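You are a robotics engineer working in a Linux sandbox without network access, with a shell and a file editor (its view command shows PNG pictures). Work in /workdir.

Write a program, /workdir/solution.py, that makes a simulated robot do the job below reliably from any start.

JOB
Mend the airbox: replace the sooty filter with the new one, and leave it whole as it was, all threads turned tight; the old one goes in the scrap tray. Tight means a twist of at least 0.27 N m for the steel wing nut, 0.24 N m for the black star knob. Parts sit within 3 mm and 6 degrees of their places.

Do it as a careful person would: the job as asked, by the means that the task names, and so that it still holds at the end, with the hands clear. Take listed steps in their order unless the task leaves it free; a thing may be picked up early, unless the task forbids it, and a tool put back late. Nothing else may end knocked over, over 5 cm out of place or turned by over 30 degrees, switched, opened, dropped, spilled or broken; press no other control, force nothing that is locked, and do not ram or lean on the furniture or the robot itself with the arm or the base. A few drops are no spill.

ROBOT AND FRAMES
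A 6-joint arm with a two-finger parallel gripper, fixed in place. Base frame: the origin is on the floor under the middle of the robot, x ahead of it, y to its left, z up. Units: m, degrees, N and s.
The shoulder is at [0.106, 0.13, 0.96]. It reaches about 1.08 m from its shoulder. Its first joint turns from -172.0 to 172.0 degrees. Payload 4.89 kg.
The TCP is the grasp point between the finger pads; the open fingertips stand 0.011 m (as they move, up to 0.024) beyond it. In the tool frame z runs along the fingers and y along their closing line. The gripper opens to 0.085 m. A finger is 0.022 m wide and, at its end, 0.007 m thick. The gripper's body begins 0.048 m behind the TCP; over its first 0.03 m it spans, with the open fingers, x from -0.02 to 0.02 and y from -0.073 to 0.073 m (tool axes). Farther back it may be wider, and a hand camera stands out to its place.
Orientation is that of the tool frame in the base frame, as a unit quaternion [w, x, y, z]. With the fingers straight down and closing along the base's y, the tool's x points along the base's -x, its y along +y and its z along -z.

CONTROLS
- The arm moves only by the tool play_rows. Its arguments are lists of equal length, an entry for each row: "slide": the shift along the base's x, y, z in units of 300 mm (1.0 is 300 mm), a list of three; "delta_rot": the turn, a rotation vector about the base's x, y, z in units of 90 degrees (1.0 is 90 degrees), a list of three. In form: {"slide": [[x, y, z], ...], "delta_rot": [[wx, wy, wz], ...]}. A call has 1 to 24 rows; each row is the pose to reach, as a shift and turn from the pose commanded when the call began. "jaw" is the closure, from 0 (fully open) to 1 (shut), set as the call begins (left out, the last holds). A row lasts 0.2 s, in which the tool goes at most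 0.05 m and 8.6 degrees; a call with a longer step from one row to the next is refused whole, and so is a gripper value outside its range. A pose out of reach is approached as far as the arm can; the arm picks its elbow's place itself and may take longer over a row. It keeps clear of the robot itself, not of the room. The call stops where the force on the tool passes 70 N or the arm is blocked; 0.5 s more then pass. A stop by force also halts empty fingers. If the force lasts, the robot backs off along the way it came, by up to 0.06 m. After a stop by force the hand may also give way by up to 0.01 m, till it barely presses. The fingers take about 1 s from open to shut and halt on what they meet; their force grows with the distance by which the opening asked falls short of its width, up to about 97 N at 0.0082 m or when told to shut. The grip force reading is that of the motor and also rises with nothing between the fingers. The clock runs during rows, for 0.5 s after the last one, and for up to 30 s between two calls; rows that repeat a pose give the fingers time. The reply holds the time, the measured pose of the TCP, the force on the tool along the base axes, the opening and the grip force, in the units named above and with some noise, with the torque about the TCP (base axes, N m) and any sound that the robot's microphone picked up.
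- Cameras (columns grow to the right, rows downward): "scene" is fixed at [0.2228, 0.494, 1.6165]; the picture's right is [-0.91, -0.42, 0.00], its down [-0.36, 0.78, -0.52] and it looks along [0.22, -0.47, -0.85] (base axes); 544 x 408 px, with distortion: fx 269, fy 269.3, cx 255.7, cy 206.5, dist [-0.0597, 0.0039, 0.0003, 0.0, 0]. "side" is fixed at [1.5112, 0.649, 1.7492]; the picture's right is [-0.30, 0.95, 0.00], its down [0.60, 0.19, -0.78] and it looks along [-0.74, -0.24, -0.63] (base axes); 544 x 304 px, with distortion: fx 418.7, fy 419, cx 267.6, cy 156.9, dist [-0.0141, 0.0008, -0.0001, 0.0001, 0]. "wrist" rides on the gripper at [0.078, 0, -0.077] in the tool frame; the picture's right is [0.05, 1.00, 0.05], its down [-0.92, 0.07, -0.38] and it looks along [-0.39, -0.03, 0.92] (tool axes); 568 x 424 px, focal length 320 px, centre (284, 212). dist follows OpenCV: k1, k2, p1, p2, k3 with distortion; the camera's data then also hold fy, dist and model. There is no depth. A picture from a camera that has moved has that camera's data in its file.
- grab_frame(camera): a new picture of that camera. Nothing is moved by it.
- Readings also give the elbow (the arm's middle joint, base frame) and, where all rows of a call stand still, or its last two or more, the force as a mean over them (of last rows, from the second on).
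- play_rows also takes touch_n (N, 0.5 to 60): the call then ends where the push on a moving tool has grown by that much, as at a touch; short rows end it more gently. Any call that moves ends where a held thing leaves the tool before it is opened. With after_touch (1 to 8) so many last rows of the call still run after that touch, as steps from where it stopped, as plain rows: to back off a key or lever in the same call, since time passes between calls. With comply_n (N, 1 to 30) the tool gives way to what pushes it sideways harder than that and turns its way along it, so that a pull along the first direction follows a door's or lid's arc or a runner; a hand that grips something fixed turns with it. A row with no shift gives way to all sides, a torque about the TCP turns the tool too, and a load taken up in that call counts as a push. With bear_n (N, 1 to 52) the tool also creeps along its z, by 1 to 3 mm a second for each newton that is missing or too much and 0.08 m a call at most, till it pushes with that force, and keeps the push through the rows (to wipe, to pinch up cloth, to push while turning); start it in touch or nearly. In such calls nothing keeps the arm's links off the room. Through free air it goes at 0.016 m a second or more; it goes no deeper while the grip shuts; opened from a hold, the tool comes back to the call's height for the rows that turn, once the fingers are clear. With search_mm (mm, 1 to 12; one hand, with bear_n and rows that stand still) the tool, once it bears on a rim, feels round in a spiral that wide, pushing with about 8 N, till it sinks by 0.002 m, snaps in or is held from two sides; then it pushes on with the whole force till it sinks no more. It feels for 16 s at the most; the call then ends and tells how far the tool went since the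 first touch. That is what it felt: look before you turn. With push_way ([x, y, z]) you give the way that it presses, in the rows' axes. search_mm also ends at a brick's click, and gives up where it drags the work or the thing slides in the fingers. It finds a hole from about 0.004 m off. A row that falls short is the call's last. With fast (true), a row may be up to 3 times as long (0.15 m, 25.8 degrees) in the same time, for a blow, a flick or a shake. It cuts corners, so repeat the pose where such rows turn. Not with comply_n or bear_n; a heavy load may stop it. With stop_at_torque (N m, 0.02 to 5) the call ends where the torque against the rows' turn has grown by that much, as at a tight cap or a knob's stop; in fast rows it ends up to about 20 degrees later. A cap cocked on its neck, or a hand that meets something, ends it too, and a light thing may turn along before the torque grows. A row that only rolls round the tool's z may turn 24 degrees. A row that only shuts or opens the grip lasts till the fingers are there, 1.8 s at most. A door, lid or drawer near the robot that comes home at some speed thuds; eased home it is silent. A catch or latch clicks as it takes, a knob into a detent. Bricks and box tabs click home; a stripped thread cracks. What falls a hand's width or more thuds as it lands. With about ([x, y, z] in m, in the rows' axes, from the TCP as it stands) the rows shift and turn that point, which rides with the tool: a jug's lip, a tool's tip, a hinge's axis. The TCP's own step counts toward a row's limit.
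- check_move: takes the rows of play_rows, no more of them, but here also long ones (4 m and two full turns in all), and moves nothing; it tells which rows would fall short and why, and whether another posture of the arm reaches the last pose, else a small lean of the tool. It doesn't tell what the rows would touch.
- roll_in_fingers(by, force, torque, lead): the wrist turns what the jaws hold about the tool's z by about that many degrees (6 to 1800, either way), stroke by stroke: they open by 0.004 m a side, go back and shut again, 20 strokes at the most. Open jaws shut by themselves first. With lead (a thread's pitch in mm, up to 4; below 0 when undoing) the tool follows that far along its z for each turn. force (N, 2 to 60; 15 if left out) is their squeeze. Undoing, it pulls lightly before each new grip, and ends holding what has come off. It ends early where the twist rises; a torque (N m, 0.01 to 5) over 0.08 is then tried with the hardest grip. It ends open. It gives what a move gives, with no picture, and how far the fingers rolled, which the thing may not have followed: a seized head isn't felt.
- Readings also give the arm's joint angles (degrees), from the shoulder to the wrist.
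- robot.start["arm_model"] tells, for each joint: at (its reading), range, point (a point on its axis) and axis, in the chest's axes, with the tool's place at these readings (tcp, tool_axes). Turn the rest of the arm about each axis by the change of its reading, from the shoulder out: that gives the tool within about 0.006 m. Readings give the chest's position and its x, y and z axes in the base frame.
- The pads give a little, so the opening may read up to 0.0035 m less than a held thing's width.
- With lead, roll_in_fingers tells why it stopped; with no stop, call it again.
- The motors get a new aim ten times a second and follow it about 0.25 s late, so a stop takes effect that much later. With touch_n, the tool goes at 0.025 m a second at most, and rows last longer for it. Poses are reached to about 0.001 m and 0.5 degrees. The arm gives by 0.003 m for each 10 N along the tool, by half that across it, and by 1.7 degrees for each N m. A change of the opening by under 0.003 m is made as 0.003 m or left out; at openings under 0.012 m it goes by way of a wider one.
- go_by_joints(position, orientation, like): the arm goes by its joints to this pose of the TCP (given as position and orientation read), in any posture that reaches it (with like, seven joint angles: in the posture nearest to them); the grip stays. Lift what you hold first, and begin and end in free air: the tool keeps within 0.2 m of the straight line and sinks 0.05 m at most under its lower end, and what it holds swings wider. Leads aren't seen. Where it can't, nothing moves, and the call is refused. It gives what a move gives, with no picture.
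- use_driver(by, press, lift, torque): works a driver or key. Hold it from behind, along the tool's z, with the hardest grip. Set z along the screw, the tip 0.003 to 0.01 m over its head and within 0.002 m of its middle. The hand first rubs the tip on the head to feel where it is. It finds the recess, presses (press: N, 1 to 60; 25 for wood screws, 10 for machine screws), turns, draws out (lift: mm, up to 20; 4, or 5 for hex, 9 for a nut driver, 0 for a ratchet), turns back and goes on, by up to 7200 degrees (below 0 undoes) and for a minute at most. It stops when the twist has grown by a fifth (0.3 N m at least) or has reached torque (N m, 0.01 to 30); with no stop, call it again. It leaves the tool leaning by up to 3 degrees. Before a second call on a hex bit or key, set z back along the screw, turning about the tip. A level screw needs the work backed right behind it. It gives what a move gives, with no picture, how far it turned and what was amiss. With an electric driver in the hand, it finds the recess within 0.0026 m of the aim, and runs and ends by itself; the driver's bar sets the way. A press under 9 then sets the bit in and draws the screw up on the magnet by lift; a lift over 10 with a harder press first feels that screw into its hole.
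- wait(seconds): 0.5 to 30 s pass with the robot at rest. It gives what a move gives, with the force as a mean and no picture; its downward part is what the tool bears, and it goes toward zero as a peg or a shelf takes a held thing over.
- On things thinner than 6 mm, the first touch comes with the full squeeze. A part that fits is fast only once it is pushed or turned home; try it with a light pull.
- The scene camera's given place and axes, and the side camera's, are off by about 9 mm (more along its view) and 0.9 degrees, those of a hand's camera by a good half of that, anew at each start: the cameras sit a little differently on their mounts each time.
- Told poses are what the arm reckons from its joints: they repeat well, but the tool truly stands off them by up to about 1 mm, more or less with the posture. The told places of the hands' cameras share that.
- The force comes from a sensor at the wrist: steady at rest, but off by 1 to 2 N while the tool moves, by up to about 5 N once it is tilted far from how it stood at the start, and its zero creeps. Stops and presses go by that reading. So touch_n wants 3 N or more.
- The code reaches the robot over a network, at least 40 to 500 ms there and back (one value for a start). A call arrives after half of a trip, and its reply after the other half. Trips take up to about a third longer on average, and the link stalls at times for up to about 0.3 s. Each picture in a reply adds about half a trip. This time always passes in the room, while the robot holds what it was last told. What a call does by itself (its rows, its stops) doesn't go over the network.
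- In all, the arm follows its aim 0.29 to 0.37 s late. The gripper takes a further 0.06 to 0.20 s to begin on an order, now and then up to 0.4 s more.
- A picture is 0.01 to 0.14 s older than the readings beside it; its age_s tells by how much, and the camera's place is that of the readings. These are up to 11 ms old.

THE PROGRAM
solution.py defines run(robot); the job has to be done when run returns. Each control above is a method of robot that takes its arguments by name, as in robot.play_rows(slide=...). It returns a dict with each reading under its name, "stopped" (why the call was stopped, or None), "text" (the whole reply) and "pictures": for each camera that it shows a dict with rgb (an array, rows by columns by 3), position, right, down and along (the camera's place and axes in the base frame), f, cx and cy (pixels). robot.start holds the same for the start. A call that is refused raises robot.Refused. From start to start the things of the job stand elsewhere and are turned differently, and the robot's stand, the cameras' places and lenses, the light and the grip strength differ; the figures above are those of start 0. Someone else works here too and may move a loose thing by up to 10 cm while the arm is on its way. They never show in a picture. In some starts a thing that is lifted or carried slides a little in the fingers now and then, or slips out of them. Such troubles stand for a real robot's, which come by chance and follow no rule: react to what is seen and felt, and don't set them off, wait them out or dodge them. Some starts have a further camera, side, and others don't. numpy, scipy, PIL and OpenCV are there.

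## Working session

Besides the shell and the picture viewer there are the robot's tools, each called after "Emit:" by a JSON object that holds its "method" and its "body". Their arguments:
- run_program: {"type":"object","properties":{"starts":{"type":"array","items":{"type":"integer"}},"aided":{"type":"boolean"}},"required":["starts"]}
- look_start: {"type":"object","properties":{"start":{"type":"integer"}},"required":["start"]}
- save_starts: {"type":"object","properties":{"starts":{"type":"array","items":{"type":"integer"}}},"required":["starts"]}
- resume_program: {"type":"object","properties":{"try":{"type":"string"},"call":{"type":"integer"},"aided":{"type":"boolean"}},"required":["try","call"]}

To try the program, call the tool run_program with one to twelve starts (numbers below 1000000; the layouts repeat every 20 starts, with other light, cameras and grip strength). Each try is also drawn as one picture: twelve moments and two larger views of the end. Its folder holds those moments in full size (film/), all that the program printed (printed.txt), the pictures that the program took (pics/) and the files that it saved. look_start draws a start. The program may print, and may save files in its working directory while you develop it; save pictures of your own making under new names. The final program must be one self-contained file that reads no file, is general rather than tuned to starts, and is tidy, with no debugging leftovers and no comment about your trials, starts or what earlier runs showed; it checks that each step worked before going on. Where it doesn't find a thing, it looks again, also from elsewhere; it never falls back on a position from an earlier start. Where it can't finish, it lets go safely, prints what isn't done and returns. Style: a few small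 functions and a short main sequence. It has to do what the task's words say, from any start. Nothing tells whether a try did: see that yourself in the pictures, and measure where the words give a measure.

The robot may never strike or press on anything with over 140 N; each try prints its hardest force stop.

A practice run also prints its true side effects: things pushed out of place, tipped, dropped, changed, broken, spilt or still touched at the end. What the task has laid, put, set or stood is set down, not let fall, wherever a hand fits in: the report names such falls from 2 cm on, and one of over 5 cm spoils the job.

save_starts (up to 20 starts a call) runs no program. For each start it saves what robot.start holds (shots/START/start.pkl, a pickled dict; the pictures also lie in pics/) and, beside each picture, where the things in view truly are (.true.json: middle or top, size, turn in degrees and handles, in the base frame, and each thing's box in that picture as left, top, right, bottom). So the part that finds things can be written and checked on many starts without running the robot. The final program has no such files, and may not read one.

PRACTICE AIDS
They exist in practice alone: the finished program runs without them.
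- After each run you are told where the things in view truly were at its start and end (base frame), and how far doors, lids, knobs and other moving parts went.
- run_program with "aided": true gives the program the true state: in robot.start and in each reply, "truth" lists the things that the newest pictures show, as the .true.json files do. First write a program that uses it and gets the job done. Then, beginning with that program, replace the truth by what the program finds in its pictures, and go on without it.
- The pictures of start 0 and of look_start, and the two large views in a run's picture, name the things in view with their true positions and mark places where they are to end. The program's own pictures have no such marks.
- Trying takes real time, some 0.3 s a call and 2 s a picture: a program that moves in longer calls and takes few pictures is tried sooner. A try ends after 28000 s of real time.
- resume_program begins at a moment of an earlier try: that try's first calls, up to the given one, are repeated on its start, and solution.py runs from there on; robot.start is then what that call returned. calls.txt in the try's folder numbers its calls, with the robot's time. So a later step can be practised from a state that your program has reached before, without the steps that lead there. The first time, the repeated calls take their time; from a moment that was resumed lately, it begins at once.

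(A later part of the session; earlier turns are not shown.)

Emit:
{"method": "run_program", "body": {"starts": [1,4,5,6,7,8,9,10,11,12,14,15], "aided": true}}

```text
start 1: the program ran to its end; ended at 867 s after 507 calls; force stops 0; side effects: none; picture: runs/015_start1/film.png
truly, at the start (base frame, m): new filter middle [0.711, 0.496, 0.749], turned -71.0 degrees; yellow airbox hood middle [0.555, 0.468, 0.825], turned 43.0 degrees; black star knob middle [0.555, 0.468, 0.876], turned 40.0 degrees; scrap top [0.672, 0.67, 0.729], turned 37.0 degrees
truly, at the end (base frame, m): new filter middle [0.555, 0.468, 0.809], turned -70.0 degrees; yellow airbox hood middle [0.556, 0.469, 0.825], turned 43.0 degrees; black star knob middle [0.555, 0.468, 0.874], turned -62.0 degrees; sooty filter middle [0.675, 0.674, 0.754], turned -45.0 degrees; scrap top [0.668, 0.66, 0.729], turned 38.0 degrees; airbox leaflet middle [0.424, 0.698, 0.844], turned 42.0 degrees; scrap tray middle [0.668, 0.66, 0.74], turned 38.0 degrees
truly, parts that move: door lever turns from 0 (shut) to 40 (open) degrees: -0 at the start, -0 to -0 on the way, -0 at the end
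The airbox is mended.

start 4: the program ran to its end; ended at 986 s after 572 calls; force stops 0; side effects: none; picture: runs/015_start4/film.png
truly, at the start (base frame, m): new filter middle [0.705, 0.436, 0.882], turned -62.0 degrees; yellow airbox hood middle [0.493, 0.44, 0.968], turned 38.0 degrees; black star knob middle [0.493, 0.44, 1.023], turned 63.0 degrees; scrap top [0.597, 0.588, 0.86], turned 33.0 degrees; door lever middle [-0.245, 0.439, 1.146], turned to -0.0 degrees (shut 0.0, open 40.0)
truly, at the end (base frame, m): new filter middle [0.492, 0.441, 0.95], turned -15.0 degrees; yellow airbox hood middle [0.493, 0.44, 0.968], turned 38.0 degrees; black star knob middle [0.493, 0.44, 1.022], turned -154.0 degrees; sooty filter middle [0.599, 0.593, 0.887], turned 39.0 degrees; scrap top [0.597, 0.588, 0.86], turned 33.0 degrees; airbox leaflet middle [0.355, 0.656, 1.007], turned 39.0 degrees; scrap tray middle [0.597, 0.588, 0.872], turned 33.0 degrees
truly, parts that move: door lever turns from 0 (shut) to 40 (open) degrees: -0 at the start, -0 to -0 on the way, -0 at the end
The airbox is mended.

start 5: the program ran to its end; ended at 961 s after 508 calls; force stops 0; side effects: none; picture: runs/015_start5/film.png
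truly, at the start (base frame, m): new filter middle [0.505, 0.447, 0.742], turned 157.0 degrees; yellow airbox hood middle [0.314, 0.486, 0.825], turned 49.0 degrees; black star knob middle [0.314, 0.486, 0.883], turned 43.0 degrees; scrap top [0.417, 0.631, 0.718], turned -138.0 degrees; scrap tray middle [0.417, 0.631, 0.729], turned -138.0 degrees
truly, at the end (base frame, m): new filter middle [0.314, 0.486, 0.807], turned 160.0 degrees; yellow airbox hood middle [0.315, 0.486, 0.825], turned 49.0 degrees; black star knob middle [0.314, 0.486, 0.882], turned -81.0 degrees; sooty filter middle [0.418, 0.634, 0.746], turned 48.0 degrees; scrap top [0.417, 0.631, 0.718], turned -138.0 degrees; airbox leaflet middle [0.106, 0.642, 0.844], turned 36.0 degrees; scrap tray middle [0.417, 0.631, 0.729], turned -138.0 degrees
The airbox is mended.

start 6: the program ran to its end; ended at 1053 s after 554 calls; force stops 0; side effects: none; picture: runs/015_start6/film.png
truly, at the start (base frame, m): new filter middle [0.625, 0.75, 0.628], turned -50.0 degrees; yellow airbox hood middle [0.405, 0.653, 0.698], turned 51.0 degrees; black star knob middle [0.405, 0.653, 0.745], turned 51.0 degrees; scrap top [0.468, 0.826, 0.608], turned 53.0 degrees; airbox leaflet middle [0.237, 0.834, 0.723], turned 50.0 degrees
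truly, at the end (base frame, m): new filter middle [0.406, 0.653, 0.683], turned 35.0 degrees; yellow airbox hood middle [0.405, 0.652, 0.698], turned 51.0 degrees; black star knob middle [0.405, 0.653, 0.745], turned -10.0 degrees; sooty filter middle [0.467, 0.833, 0.632], turned 8.0 degrees; scrap top [0.468, 0.826, 0.608], turned 53.0 degrees; airbox leaflet middle [0.237, 0.834, 0.723], turned 50.0 degrees; scrap tray middle [0.468, 0.826, 0.618], turned 53.0 degrees
The airbox is mended.

start 7: the program ran to its end; ended at 1121 s after 591 calls; force stops 0; side effects: none; picture: runs/015_start7/film.png
truly, at the start (base frame, m): new filter middle [0.591, 0.204, 0.716], turned 15.0 degrees; yellow airbox hood middle [0.478, 0.318, 0.794], turned 38.0 degrees; black star knob middle [0.478, 0.318, 0.846], turned -19.0 degrees; scrap top [0.639, 0.452, 0.694], turned 26.0 degrees; airbox leaflet middle [0.371, 0.523, 0.817], turned 43.0 degrees; scrap tray middle [0.639, 0.452, 0.705], turned 26.0 degrees
truly, at the end (base frame, m): new filter middle [0.478, 0.317, 0.778], turned 12.0 degrees; yellow airbox hood middle [0.478, 0.318, 0.794], turned 44.0 degrees; black star knob middle [0.478, 0.318, 0.845], turned 44.0 degrees; sooty filter middle [0.642, 0.454, 0.72], turned 38.0 degrees; scrap top [0.639, 0.452, 0.694], turned 27.0 degrees; airbox leaflet middle [0.371, 0.523, 0.817], turned 43.0 degrees; scrap tray middle [0.639, 0.452, 0.705], turned 27.0 degrees; gold friction plate middle [0.805, 0.407, 0.695], turned 5.0 degrees
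The airbox is mended.

start 8: the program ran to its end; ended at 1217 s after 578 calls; force stops 0; side effects: none; picture: runs/015_start8/film.png
truly, at the start (base frame, m): new filter middle [0.659, 0.494, 0.712], turned -11.0 degrees; yellow airbox hood middle [0.517, 0.5, 0.781], turned 46.0 degrees; black star knob middle [0.517, 0.5, 0.827], turned 103.0 degrees; scrap top [0.621, 0.626, 0.694], turned 46.0 degrees
truly, at the end (base frame, m): new filter middle [0.518, 0.5, 0.766], turned -9.0 degrees; yellow airbox hood middle [0.518, 0.499, 0.781], turned 45.0 degrees; black star knob middle [0.517, 0.5, 0.825], turned -51.0 degrees; sooty filter middle [0.622, 0.63, 0.716], turned 46.0 degrees; scrap top [0.621, 0.626, 0.694], turned 46.0 degrees; scrap tray middle [0.621, 0.626, 0.703], turned 46.0 degrees; airbox leaflet middle [0.369, 0.711, 0.811], turned 42.0 degrees; gold friction plate middle [0.783, 0.629, 0.694], turned 80.0 degrees
The airbox is mended.

start 9: the program ran to its end; ended at 1076 s after 551 calls; force stops 0; side effects: none; picture: runs/015_start9/film.png
truly, at the start (base frame, m): new filter middle [0.662, 0.469, 0.774], turned -1.0 degrees; yellow airbox hood middle [0.438, 0.469, 0.857], turned 50.0 degrees; black star knob middle [0.438, 0.469, 0.916], turned -116.0 degrees; scrap top [0.591, 0.605, 0.75], turned 72.0 degrees
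truly, at the end (base frame, m): new filter middle [0.438, 0.47, 0.838], turned 2.0 degrees; yellow airbox hood middle [0.439, 0.469, 0.857], turned 50.0 degrees; black star knob middle [0.438, 0.469, 0.914], turned 104.0 degrees; sooty filter middle [0.594, 0.609, 0.778], turned 50.0 degrees; scrap top [0.592, 0.605, 0.75], turned 72.0 degrees; airbox leaflet middle [0.274, 0.679, 0.886], turned 52.0 degrees; scrap tray middle [0.592, 0.605, 0.761], turned 72.0 degrees
The airbox is mended.

start 10: the program ran to its end; ended at 1054 s after 556 calls; force stops 0; side effects: none; picture: runs/015_start10/film.png
truly, at the start (base frame, m): new filter middle [0.493, 0.565, 0.659], turned -74.0 degrees; yellow airbox hood middle [0.317, 0.561, 0.729], turned 51.0 degrees; black star knob middle [0.317, 0.561, 0.777], turned 51.0 degrees; scrap top [0.386, 0.468, 0.639], turned -35.0 degrees; scrap tray middle [0.386, 0.468, 0.648], turned -35.0 degrees
truly, at the end (base frame, m): new filter middle [0.317, 0.561, 0.714], turned -74.0 degrees; yellow airbox hood middle [0.318, 0.561, 0.729], turned 51.0 degrees; black star knob middle [0.317, 0.561, 0.777], turned -13.0 degrees; sooty filter middle [0.388, 0.47, 0.663], turned 52.0 degrees; scrap top [0.386, 0.468, 0.639], turned -35.0 degrees; scrap tray middle [0.386, 0.468, 0.648], turned -35.0 degrees; airbox leaflet middle [0.221, 0.754, 0.745], turned 40.0 degrees; gold friction plate middle [0.621, 0.731, 0.639], turned 83.0 degrees
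The airbox is mended.

start 11: the program ran to its end; ended at 1138 s after 529 calls; force stops 0; side effects: none; picture: runs/015_start11/film.png
truly, at the start (base frame, m): new filter middle [0.531, 0.619, 0.806], turned 31.0 degrees; yellow airbox hood middle [0.352, 0.618, 0.889], turned 51.0 degrees; black star knob middle [0.352, 0.618, 0.944], turned 51.0 degrees; scrap top [0.46, 0.826, 0.783], turned 35.0 degrees; door lever middle [-0.389, 0.482, 1.049], turned to -0.0 degrees (shut 0.0, open 40.0)
truly, at the end (base frame, m): new filter middle [0.352, 0.618, 0.87], turned 24.0 degrees; yellow airbox hood middle [0.352, 0.617, 0.889], turned 48.0 degrees; black star knob middle [0.352, 0.618, 0.944], turned 134.0 degrees; sooty filter middle [0.463, 0.851, 0.811], turned -40.0 degrees; scrap top [0.46, 0.826, 0.783], turned 35.0 degrees; airbox leaflet middle [0.115, 0.783, 0.923], turned 47.0 degrees; scrap tray middle [0.46, 0.826, 0.794], turned 35.0 degrees
truly, parts that move: door lever turns from 0 (shut) to 40 (open) degrees: -0 at the start, -0 to -0 on the way, -0 at the end
The airbox is mended.

start 12: the program ran to its end; ended at 1051 s after 504 calls; force stops 0; side effects: none; picture: runs/015_start12/film.png
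truly, at the start (base frame, m): new filter middle [0.771, 0.579, 0.721], turned 13.0 degrees; yellow airbox hood middle [0.488, 0.529, 0.797], turned 45.0 degrees; black star knob middle [0.488, 0.529, 0.847], turned 45.0 degrees; scrap top [0.656, 0.698, 0.7], turned 71.0 degrees
truly, at the end (base frame, m): new filter middle [0.488, 0.529, 0.781], turned 106.0 degrees; yellow airbox hood middle [0.488, 0.529, 0.797], turned 45.0 degrees; black star knob middle [0.488, 0.529, 0.847], turned -168.0 degrees; sooty filter middle [0.66, 0.708, 0.725], turned -43.0 degrees; scrap top [0.656, 0.698, 0.7], turned 71.0 degrees; airbox leaflet middle [0.284, 0.694, 0.832], turned 44.0 degrees; scrap tray middle [0.656, 0.698, 0.711], turned 71.0 degrees
The airbox is mended.

start 14: the program ran to its end; ended at 1158 s after 601 calls; force stops 0; side effects: none; picture: runs/015_start14/film.png
truly, at the start (base frame, m): new filter middle [0.591, 0.421, 0.787], turned 110.0 degrees; yellow airbox hood middle [0.465, 0.465, 0.866], turned 48.0 degrees; black star knob middle [0.465, 0.465, 0.917], turned 48.0 degrees; scrap top [0.563, 0.588, 0.766], turned 34.0 degrees
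truly, at the end (base frame, m): new filter middle [0.464, 0.465, 0.849], turned 110.0 degrees; yellow airbox hood middle [0.464, 0.465, 0.866], turned 47.0 degrees; black star knob middle [0.465, 0.465, 0.917], turned 165.0 degrees; sooty filter middle [0.565, 0.593, 0.792], turned 47.0 degrees; scrap top [0.563, 0.589, 0.766], turned 34.0 degrees; airbox leaflet middle [0.335, 0.666, 0.896], turned 42.0 degrees; scrap tray middle [0.563, 0.589, 0.778], turned 34.0 degrees; gold friction plate middle [0.756, 0.587, 0.766], turned 56.0 degrees
The airbox is mended.

start 15: the program ran to its end; ended at 1163 s after 612 calls; force stops 0; side effects: none; picture: runs/015_start15/film.png
truly, at the start (base frame, m): new filter middle [0.551, 0.651, 0.863], turned -58.0 degrees; yellow airbox hood middle [0.322, 0.572, 0.951], turned 51.0 degrees; black star knob middle [0.322, 0.572, 1.011], turned 51.0 degrees; scrap top [0.427, 0.704, 0.837], turned 61.0 degrees
truly, at the end (base frame, m): new filter middle [0.322, 0.572, 0.932], turned 0.0 degrees; yellow airbox hood middle [0.321, 0.573, 0.951], turned 57.0 degrees; black star knob middle [0.322, 0.572, 1.011], turned 21.0 degrees; sooty filter middle [0.429, 0.707, 0.867], turned 52.0 degrees; scrap top [0.427, 0.705, 0.837], turned 61.0 degrees; scrap tray middle [0.427, 0.705, 0.849], turned 61.0 degrees; airbox leaflet middle [0.157, 0.832, 0.971], turned 58.0 degrees
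The airbox is mended.
```

```bash
cd /workdir && ls && cat mk.sh && cat p0_head.py p1_view.py p2_parts.py p3_hand.py
```

```text
__pycache__
crops.py
dev.py
devtrace.py
e1.py
e2.py
e3.py
e4.py
e5.py
e6.py
e7.py
lg.py
lib.py
lib2.py
mk.sh
mont.py
montage.py
mounts.pkl
p0_head.py
p1_view.py
p2_parts.py
p3_hand.py
p4_find.py
p5_job.py
pics
runs
shots
slides.py
solution.py
start0
t1.py
t10.py
t11.py
t2.py
t3.py
t4.py
t5.py
t6.py
t7.py
t8.py
t9.py
truths.py
v
#!/bin/sh
# mk.sh dev | final
cd /workdir; cat p[0-9]_*.py > solution.py; [ "$1" = dev ] && cat devtrace.py >> solution.py; python3 -c "import solution"; wc -l solution.py
"""Change the airbox filter: knob, hood, wing nut and old filter come off, then all is built up again.

Parts are found by fitting their outlines to wrist pictures; contacts and twists are felt at the wrist.
"""
import math
from contextlib import suppress
from dataclasses import dataclass, replace
from itertools import product

import cv2
import numpy as np
from scipy import ndimage
from scipy.optimize import least_squares
from scipy.spatial.transform import Rotation

UP = np.array([0.0, 0.0, 1.0])


class Trouble(Exception):
    """A step that cannot be finished."""


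class Lost(Trouble):
    """A part is not in the fingers, or not on the stud, where it should be."""


def heading(degrees):
    angle = np.radians(degrees)
    return np.stack([np.cos(angle), np.sin(angle), 0 * angle], axis=-1)


def bearing(vector):
    return math.degrees(math.atan2(vector[1], vector[0]))


def turn(vector):
    return Rotation.from_rotvec(np.array(vector, float), degrees=True)


def at_height(point, z):
    return np.array([point[0], point[1], z])


def apart(a, b):
    """Level distance between points."""
    return np.linalg.norm((np.asarray(a) - b)[..., :2], axis=-1)


def nearest(angle, period, to):
    """The angle, shifted by whole periods to lie nearest to another."""
    return (angle - to + period / 2) % period - period / 2 + to


# ---------------------------------------------------------------- pictures

class View:
    """A picture with its camera; `mount` corrects the camera's told place and axes."""

    def __init__(self, picture, mount=np.zeros(6)):
        self.picture = picture
        self.focal, self.centre = picture["f"], np.array([picture["cx"], picture["cy"]])
        self.remount(mount)
        self.rgb = cv2.GaussianBlur(np.float32(picture["rgb"]), (0, 0), 0.7)
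        self.du = cv2.Scharr(self.rgb, -1, 1, 0) / 32
        self.dv = cv2.Scharr(self.rgb, -1, 0, 1) / 32
        uu, uv, vv = (cv2.GaussianBlur((a * b).sum(2), (0, 0), 0.8)
                      for a, b in ((self.du, self.du), (self.du, self.dv), (self.dv, self.dv)))
        strength = uu + vv + 4 * np.median(uu + vv) + 6
        self.grain = np.dstack([(uu - vv) / strength, 2 * uv / strength])

    def remount(self, mount):
        axes = np.array([self.picture[key] for key in ("right", "down", "along")])
        self.eye = np.array(self.picture["position"]) + mount[:3] @ axes
        self.axes = Rotation.from_rotvec(mount[3:]).as_matrix() @ axes

    def pixels(self, points):
        seen = (points - self.eye) @ self.axes.T
        return seen[..., :2] / np.maximum(seen[..., 2:], 1e-3) * self.focal + self.centre

    def ray(self, pixels):
        flat = (np.asarray(pixels) - self.centre) / self.focal
        return flat @ self.axes[:2] + self.axes[2]

    def on_level(self, pixels, z):
        ray = self.ray(pixels)
        return self.eye + ray * (z - self.eye[2]) / ray[..., 2:]

    def tinted(self, tint):
        """Mask of the strongly coloured pixels in a range of hues, with the colour cast taken out."""
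        pale = self.rgb[self.rgb.min(2) >= 0.55 * self.rgb.max(2)].mean(0)
        hue, colour, light = cv2.split(cv2.cvtColor(self.rgb * (pale.mean() / pale), cv2.COLOR_RGB2HSV))
        first, last, least = tint
        return np.uint8(((hue - first) % 360 < last - first) & (colour > least) & (light > 35))

    def patches(self, tint):
        """Convex hulls of the patches of one tint, the largest first."""
        mask = cv2.morphologyEx(self.tinted(tint), cv2.MORPH_OPEN, np.ones((2, 2)))
        contours = cv2.findContours(mask, cv2.RETR_EXTERNAL, cv2.CHAIN_APPROX_SIMPLE)[0]
        hulls = [cv2.convexHull(contour)[:, 0] for contour in contours if cv2.contourArea(contour) > 40]
        return sorted(hulls, key=cv2.contourArea, reverse=True)


def sample(image, pixels, method=cv2.INTER_LINEAR):
    """Values of an image at a table of pixel positions; zero outside it."""
    return cv2.remap(image, np.float32(pixels), None, method)


@dataclass
class Pose:
    """The middle of a part's top, its lean about x and y, its turn, and the kit's width and height."""
    values: np.ndarray

    top = property(lambda self: self.values[:3])
    lean = property(lambda self: math.hypot(*self.values[3:5]))
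    yaw = property(lambda self: self.values[5])
    size = property(lambda self: self.values[6:])
    rotation = property(lambda self: turn([*self.values[3:5], 0]) * turn(self.yaw * UP))

    def moved(self, top, rotation=None):
        """The same part with its top elsewhere and, if given, in another attitude."""
        rotation = self.rotation if rotation is None else rotation
        lean = Rotation.align_vectors([rotation.apply(UP)], [UP])[0]
        yaw = (lean.inv() * rotation).as_rotvec(degrees=True)[2]
        return Pose(np.r_[top, lean.as_rotvec(degrees=True)[:2], yaw, self.size])

    def upright(self, top=None, yaw=None):
        return self.moved(self.top if top is None else top, turn((self.yaw if yaw is None else yaw) * UP))


def placed(outline, pose):
    """An outline's points and tangents in the base frame."""
    scaled = outline[:, :2] * pose.size[[0, 0, 1]] @ pose.rotation.as_matrix().T
    return scaled[:, 0] + pose.top, scaled[:, 1]


def facing(view, outline, pose):
    """The stretch of an outline that faces the camera, with its points and its normals in the picture."""
    points, tangents = placed(outline, pose)
    shown = np.sum(pose.rotation.apply(outline[:, 2]) * (view.eye - points), axis=1) > 0
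    along = (view.pixels(points + 0.01 * tangents) - view.pixels(points))[shown]
    normals = along[:, ::-1] * [1, -1] / (np.linalg.norm(along, axis=1, keepdims=True) + 1e-12)
    return outline[shown], points[shown], normals


def agreement(views, outline, pose, shifts=np.zeros((1, 3))):
    """How well the pictures' edges run along the outline, from about 0 to 1, for each shift of the part."""
    scores = []
    for view in views:
        _, points, normals = facing(view, outline, pose)
        grain = np.c_[normals[:, 0] ** 2 - normals[:, 1] ** 2, 2 * normals.prod(1)] / len(points)
        scores.append(np.concatenate([
            np.einsum("spk,pk->s", sample(view.grain, view.pixels(points + some[:, None])), grain)
            for some in np.array_split(shifts, 1 + len(shifts) // 4000)]))
    return np.mean(scores, axis=0)


def search(views, outline, poses, shifts):
    """Of several poses, each tried at all shifts, the one that agrees best with the pictures."""
    shifts = shifts.reshape(-1, 3)
    scores = np.array([agreement(views, outline, pose, shifts) for pose in poses])
    which, shift = np.unravel_index(scores.argmax(), scores.shape)
    return poses[which].moved(poses[which].top + shifts[shift])


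def edges_near(view, outline, pose, span):
    """For each facing point of the outline, the clearest edge within `span` pixels across it."""
    outline, points, normals = facing(view, outline, pose)
    steps = np.arange(-span, span + 0.1, 0.2)
    across = view.pixels(points)[:, None] + steps[:, None] * normals[:, None]
    slope = np.linalg.norm(sample(view.du, across, cv2.INTER_CUBIC) * normals[:, None, :1]
                           + sample(view.dv, across, cv2.INTER_CUBIC) * normals[:, None, 1:], axis=2)
    peaks = slope * (slope >= ndimage.maximum_filter1d(slope, 5, mode="constant", cval=1e9))
    best = np.argmax(peaks * np.exp(-1.5 * (steps / span) ** 2), axis=1)
    rows = np.arange(len(best))
    return outline, across[rows, best], normals * np.minimum(peaks[rows, best] / 8, 1)[:, None]


def fit(views, outline, pose, doubt):
    """Refine a pose on the pictures' edges; `doubt` tells how far each of its values may be off."""
    doubt, guess = np.array(doubt, float), pose.values
    change = np.zeros(len(guess))
    for span in (4, 3, 2, 2):
        found = [edges_near(view, outline, pose, span) for view in views]

        def misfit(trial):
            tried = Pose(guess + doubt * trial)
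            return np.concatenate([trial * 0.5] + [
                np.sum((view.pixels(placed(shown, tried)[0]) - edges) * normals, axis=1)
                for view, (shown, edges, normals) in zip(views, found)])

        change = least_squares(misfit, change, loss="cauchy", f_scale=span / 4, max_nfev=12).x
        pose = Pose(guess + doubt * change)
    return pose


def grid(reach, step, axes=np.eye(3)[:2]):
    """Shifts on a square grid in the plane of two axes."""
    line = np.arange(-reach, reach + step / 2, step)
    return np.stack(np.meshgrid(line, line), axis=-1) @ axes


def curve(points, faces=UP):
    """Outline samples (point, tangent, side from which it shows) between consecutive points."""
    points = np.asarray(points, float)
    faces = np.broadcast_to(faces, points.shape)
    return np.stack([(points[1:] + points[:-1]) / 2, np.diff(points, axis=0), faces[1:] + faces[:-1]], axis=1)


def circle(radius, depth, count, rise=None):
    """A level circle below a part's top; with `rise`, only its side towards the camera shows."""
    out = heading(np.linspace(0, 360, count + 1))
    return curve(radius * out - depth * UP, UP if rise is None else out + rise * UP)


# ---------------------------------------------------------------- the parts

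def lobes(depth, rise=None):
    """The five lobes of the star knob."""
    arcs = [(heading(angle), heading(angle + np.linspace(-80, 80, 9))) for angle in range(0, 360, 72)]
    return [curve(0.148 * middle + 0.0657 * out - depth * UP, UP if rise is None else out + rise * UP)
            for middle, out in arcs]


def wings():
    """The two wings of the nut: their ridges, and the edges of the face that shows."""
    ridge = np.linspace([0.0186, 0.11, 0], [0.0186, 0.2, 0], 6)
    edge = np.r_[np.linspace([0.017, 0.215, -0.02], [0.017, 0.215, -0.07], 3),
                 np.linspace([0.017, 0.212, -0.095], [0.017, 0.11, -0.158], 6)]
    flips = list(product((-1, 1), (-1, 1), [1]))
    return [curve(ridge * flip) for flip in flips] + [curve(edge * flip, [flip[0], 0, -0.3]) for flip in flips]


@dataclass(eq=False)
class Part:
    """A part's shape, in shares of the hood's width (across) and of the hood's height (up and down)."""
    name: str
    outline: np.ndarray
    width: float  # between the fingers
    height: float
    depth: float  # of the fingertips below its top
    level: float  # of its top above the hood's top, when fitted
    entered: float  # above its seat, at most, once the stud is in its hole
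    likeness: float  # the agreement that tells it from other things on the bench
    period: int = 0  # degrees of turn after which a threaded part looks the same
    tight: float = 0  # N m

    def turns(self, pose):
        return [pose.upright(yaw=pose.yaw + angle) for angle in range(0, self.period or 1, 9)]


KNOB = Part("star knob", np.concatenate([circle(0.0596, 0, 24), circle(0.0414, 0, 12), *lobes(0), *lobes(0.136, -0.1)]),
            width=0.377, height=0.21, depth=0.18, level=0.21, entered=0.113, likeness=0.62, period=72, tight=0.24)
HOOD_SIDE = np.concatenate([circle(0.287, 0.027, 32, 0), circle(0.2975, 0.281, 32, 0), circle(0.4455, 0.33, 48, 0),
                            circle(0.4924, 1, 64, -0.1)])
HOOD = Part("hood", np.concatenate([circle(0.263, 0, 32), circle(0.0444, 0, 12), HOOD_SIDE]),
            width=0.588, height=1, depth=0.23, level=0, entered=0.025, likeness=0.68)
NUT = Part("wing nut", np.concatenate([circle(0.085, 0.086, 20), circle(0.053, 0.086, 16), circle(0.0946, 0.2, 20, 0),
                                       *wings()]),
           width=0.442, height=0.2, depth=0.17, level=-0.2, entered=0.25, likeness=0.62, period=180, tight=0.27)
NEW = Part("new filter", np.concatenate([circle(0.36, 0.011, 48), circle(0.055, 0, 16), circle(0.352, 0.605, 48, -0.1)]),
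           width=0.715, height=0.605, depth=0.22, level=-0.4, entered=0.08, likeness=0.72)
OLD = replace(NEW, name="sooty filter", likeness=0.6)
AIRBOX = np.concatenate([KNOB.outline[:36], HOOD_SIDE - [KNOB.height * UP, 0 * UP, 0 * UP]])
STUD_LEVEL, HUB_WIDTH = 0.14, 0.195
USUAL_SIZE = 0.08  # m; the first guess at the hood's width and height
YELLOW, GREEN = (31, 68, 0.42), (90, 175, 0.2)  # first hue, last hue, least saturation


# ---------------------------------------------------------------- the hand

SHOULDER = np.array([0.06, 0.0, 0.96])
PALM = 0.046  # free room behind the TCP
# Balls (x, y, z, radius) that cover the camera, the knuckles and the fingers of the upright hand.
HAND_SHAPE = np.array([[-0.085, 0, 0.075, 0.035], [0, -0.05, 0.06, 0.025], [0, 0.05, 0.06, 0.025],
                       [0, -0.035, -0.008, 0.014], [0, 0.035, -0.008, 0.014]])


def attitude(yaw, lean=0):
    """The hand's turn from pointing straight down; with a lean, the fingers point away from its camera."""
    return turn(yaw * UP) * turn([0, -lean, 0])


def fingertips(opening):
    """How far the fingertips stand beyond the TCP."""
    return 0.024 - 0.013 * ((opening - 0.012) / 0.073) ** 2


def in_reach(place, yaw, lean):
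    back = attitude(yaw, lean).apply(UP)
    wrist = place + 0.242 * back - SHOULDER
    out = math.sqrt(max(0, wrist[:2] @ wrist[:2] - 0.134 ** 2))
    return math.hypot(out - 0.1 * back[2], wrist[2] + 0.1 * back @ heading(bearing(wrist))) < 0.8


class Hand:
    """Moves of the gripper. Those that may end early return whether they went the whole way."""

    def __init__(self, robot):
        self.robot, self.reading, self.mount = robot, robot.start, np.zeros(6)

    place = property(lambda self: np.array(self.reading["position"]))
    rotation = property(lambda self: Rotation.from_quat(np.roll(self.reading["orientation"], -1)) * turn([0, 180, 0]))
    middle = property(lambda self: self.reading["joint angles"][0], doc="The yaw in the middle of the wrist's range.")
    yaw = property(lambda self: nearest(bearing(self.rotation.apply([1, 0, 0])), 360, self.middle))
    lift = property(lambda self: self.reading.get("mean force", self.reading["force"])[2])
    twist = property(lambda self: self.reading["moment"][2])

    def look(self):
        return View(self.robot.grab_frame(camera="wrist")["pictures"]["wrist"], self.mount)

    def move(self, shift=0 * UP, spin=0 * UP, step=0.04, angle=8, rest=1, **options):
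        """Shift and turn evenly, in rows of at most `step` and `angle`, then rest for some rows."""
        count = max(1, math.ceil(np.linalg.norm(shift) / step), math.ceil(np.linalg.norm(spin) / angle))
        shares, done = np.minimum(np.arange(1, count + rest + 1) / count, 1), 0
        for rows in np.array_split(shares, math.ceil(len(shares) / 24)):
            self.reading = self.robot.play_rows(slide=np.outer(rows - done, shift / 0.3).tolist(),
                                                delta_rot=np.outer(rows - done, spin / 90).tolist(), **options)
            if self.reading["stopped"] or "out of reach" in self.reading["text"]:
                return False
            done = rows[-1]
        return True

    def roll(self, yaw, angle=22, **options):
        upright = self.rotation.apply(UP)[2] > math.cos(math.radians(1))
        return self.move(spin=(yaw - self.yaw) * UP, angle=angle if upright else min(angle, 8), **options)

    def go(self, place, yaw, lean=0, **options):
        if abs(yaw - self.yaw) > 120:
            self.roll(yaw)
        spin = (attitude(yaw, lean) * self.rotation.inv()).as_rotvec(degrees=True)
        return self.move(place - self.place, spin, **options)

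    def feel_down(self, most, step=0.002):
        """Sink until something is touched; tells whether anything was."""
        return not self.move(-most * UP, step=step, touch_n=5)

    def grip(self, opening):
        self.move(rest=0, jaw=float(np.clip(1 - opening / 0.085, 0, 1)))
```

```bash
cd /workdir && cat p4_find.py
```

```text
# ---------------------------------------------------------------- finding the airbox

def bench_bearings(robot):
    """Directions within reach in which the fixed camera shows something like the tray or the hood."""
    view = View(robot.grab_frame(camera="scene")["pictures"]["scene"])
    for tint, size in ((GREEN, 2 * USUAL_SIZE), (YELLOW, 1.25 * USUAL_SIZE)):
        for hull in view.patches(tint)[:4]:
            middle, radius = cv2.minEnclosingCircle(hull)
            place = view.eye + view.ray(middle) * size * view.focal / (2 * radius)
            if np.linalg.norm(place - SHOULDER) < 1.4 and abs(bearing(place) - bearing(robot.start["position"])) < 75:
                yield bearing(place)


def spot_airbox(view):
    """The pose of the knob on the closed airbox, were that of the usual width, or None."""
    for hull in view.patches(YELLOW)[:8]:
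        ray = view.ray(cv2.minAreaRect(hull)[0])
        ray *= USUAL_SIZE * view.focal * math.sqrt(0.85 * np.linalg.norm(ray) / cv2.contourArea(hull))
        guesses = [Pose(np.r_[view.eye + far * ray + 0.7 * height * UP, 0, 0, 0, USUAL_SIZE, height])
                   for far, height in product(np.geomspace(0.72, 1.4, 13), USUAL_SIZE * np.linspace(0.8, 1.3, 6))]
        pose = fit([view], AIRBOX, search([view], AIRBOX, guesses, grid(0.024, 0.001)), [0.01] * 3 + [0] * 4 + [0.005])
        if agreement([view], AIRBOX, pose) > 0.66:
            return pose
    return None


def sight_airbox(hand):
    """Two pictures of the airbox, from afar and from above, each with the pose that it suggests."""
    height = hand.place[2] + 0.05
    for distance in (0.42, 0.5, 0.36):
        for yaw in bench_bearings(hand.robot):
            hand.go(at_height(distance * heading(yaw), height), yaw)
            afar = hand.look()
            if first := spot_airbox(afar):
                hand.go(first.top + 0.16 * UP, yaw)
                above = hand.look()
                if second := spot_airbox(above):
                    return [(afar, first), (above, second)]
    raise Trouble("the airbox is nowhere to be seen")


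def adjust_camera(hand, marks, top, felt=None):
    """Correct the camera's mount so that all its marks of the knob's top meet in one point, and return that."""
    def misfit(values):
        for view, _ in marks:
            view.remount(values[:6])
        return np.concatenate([values[:3] * 40, values[3:6] * 20, [0 if felt is None else (values[8] - felt) * 2000]] + [
            (view.pixels(values[6:]) - mark) * 0.15 / np.linalg.norm(view.eye - top) for view, mark in marks])

    values = least_squares(misfit, np.r_[hand.mount, top], x_scale=0.001).x
    if np.abs(misfit(values)).max() > 4:
        raise Trouble("the pictures of the knob do not agree")
    hand.mount = values[:6]
    return values[6:]


def mark_knob(hand, knob, height, yaw):
    """A picture from over the knob, with the pixel of the middle of its top."""
    for higher in (0, 0.015, 0.03):
        hand.go(knob.top + (height + higher) * UP, hand.middle + yaw)
        view = hand.look()
        seen = search([view], KNOB.outline, KNOB.turns(knob), grid(0.03, 0.0006))
        seen = fit([view], KNOB.outline, seen, [0.005, 0.005, 0.005, 0, 0, 5, 0, 0])
        if agreement([view], KNOB.outline, seen) > 0.5:
            return view, view.pixels(seen.top)
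    raise Trouble("the knob is not to be seen from close by")


def feel_top(hand, top):
    """The height at which the shut fingers touch a top."""
    hand.grip(0)
    hand.go(top + (fingertips(0) + 0.025) * UP, hand.middle)
    touched = hand.feel_down(0.05, step=0.0015)
    felt = hand.place[2] - fingertips(0)
    hand.move(0.02 * UP)
    hand.grip(0.085)
    if not touched:
        raise Trouble("the knob is not felt where it is seen")
    return felt


def measure_hood(hand):
    """The hood's pose and size, with the pictures from all round that gave them."""
    sights = sight_airbox(hand)
    marks = [(view, view.pixels(pose.top)) for view, pose in sights]
    view, rough = sights[-1]
    top = adjust_camera(hand, marks, rough.top)
    knob = Pose(np.r_[top, 0, 0, 0, rough.size * (view.eye - top)[2] / (view.eye - rough.top)[2]])
    for yaw in (0, 120, -120):
        marks.append(mark_knob(hand, knob, 0.05, yaw))
        knob = knob.moved(adjust_camera(hand, marks, knob.top))
    felt = feel_top(hand, knob.top)
    knob = knob.moved(adjust_camera(hand, marks, knob.top, felt))
    marks += [mark_knob(hand, knob, 0.012, yaw) for yaw in (-90, 90)]
    top = adjust_camera(hand, marks, knob.top, felt)
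    views = [view for view, _ in marks[1:]]
    hood = knob.moved(top - KNOB.height * knob.size[1] * UP)
    return fit(views, HOOD_SIDE, hood, [0, 0, 0.002, 0, 0, 0, 0.004, 0.004]), views


def engine_bearing(views, foot):
    """The direction from the stud to the engine, which hides the paler bench on that side."""
    ring = np.multiply.outer(np.linspace(0.055, 0.105, 12), heading(np.arange(0, 360, 3)))
    light = np.ma.masked_equal([sample(view.rgb, view.pixels(foot + ring)).min(2) for view in views], 0)
    light = np.ma.median(light, axis=0)
    return bearing(ring[light < np.ma.median(light)].mean(0))
```

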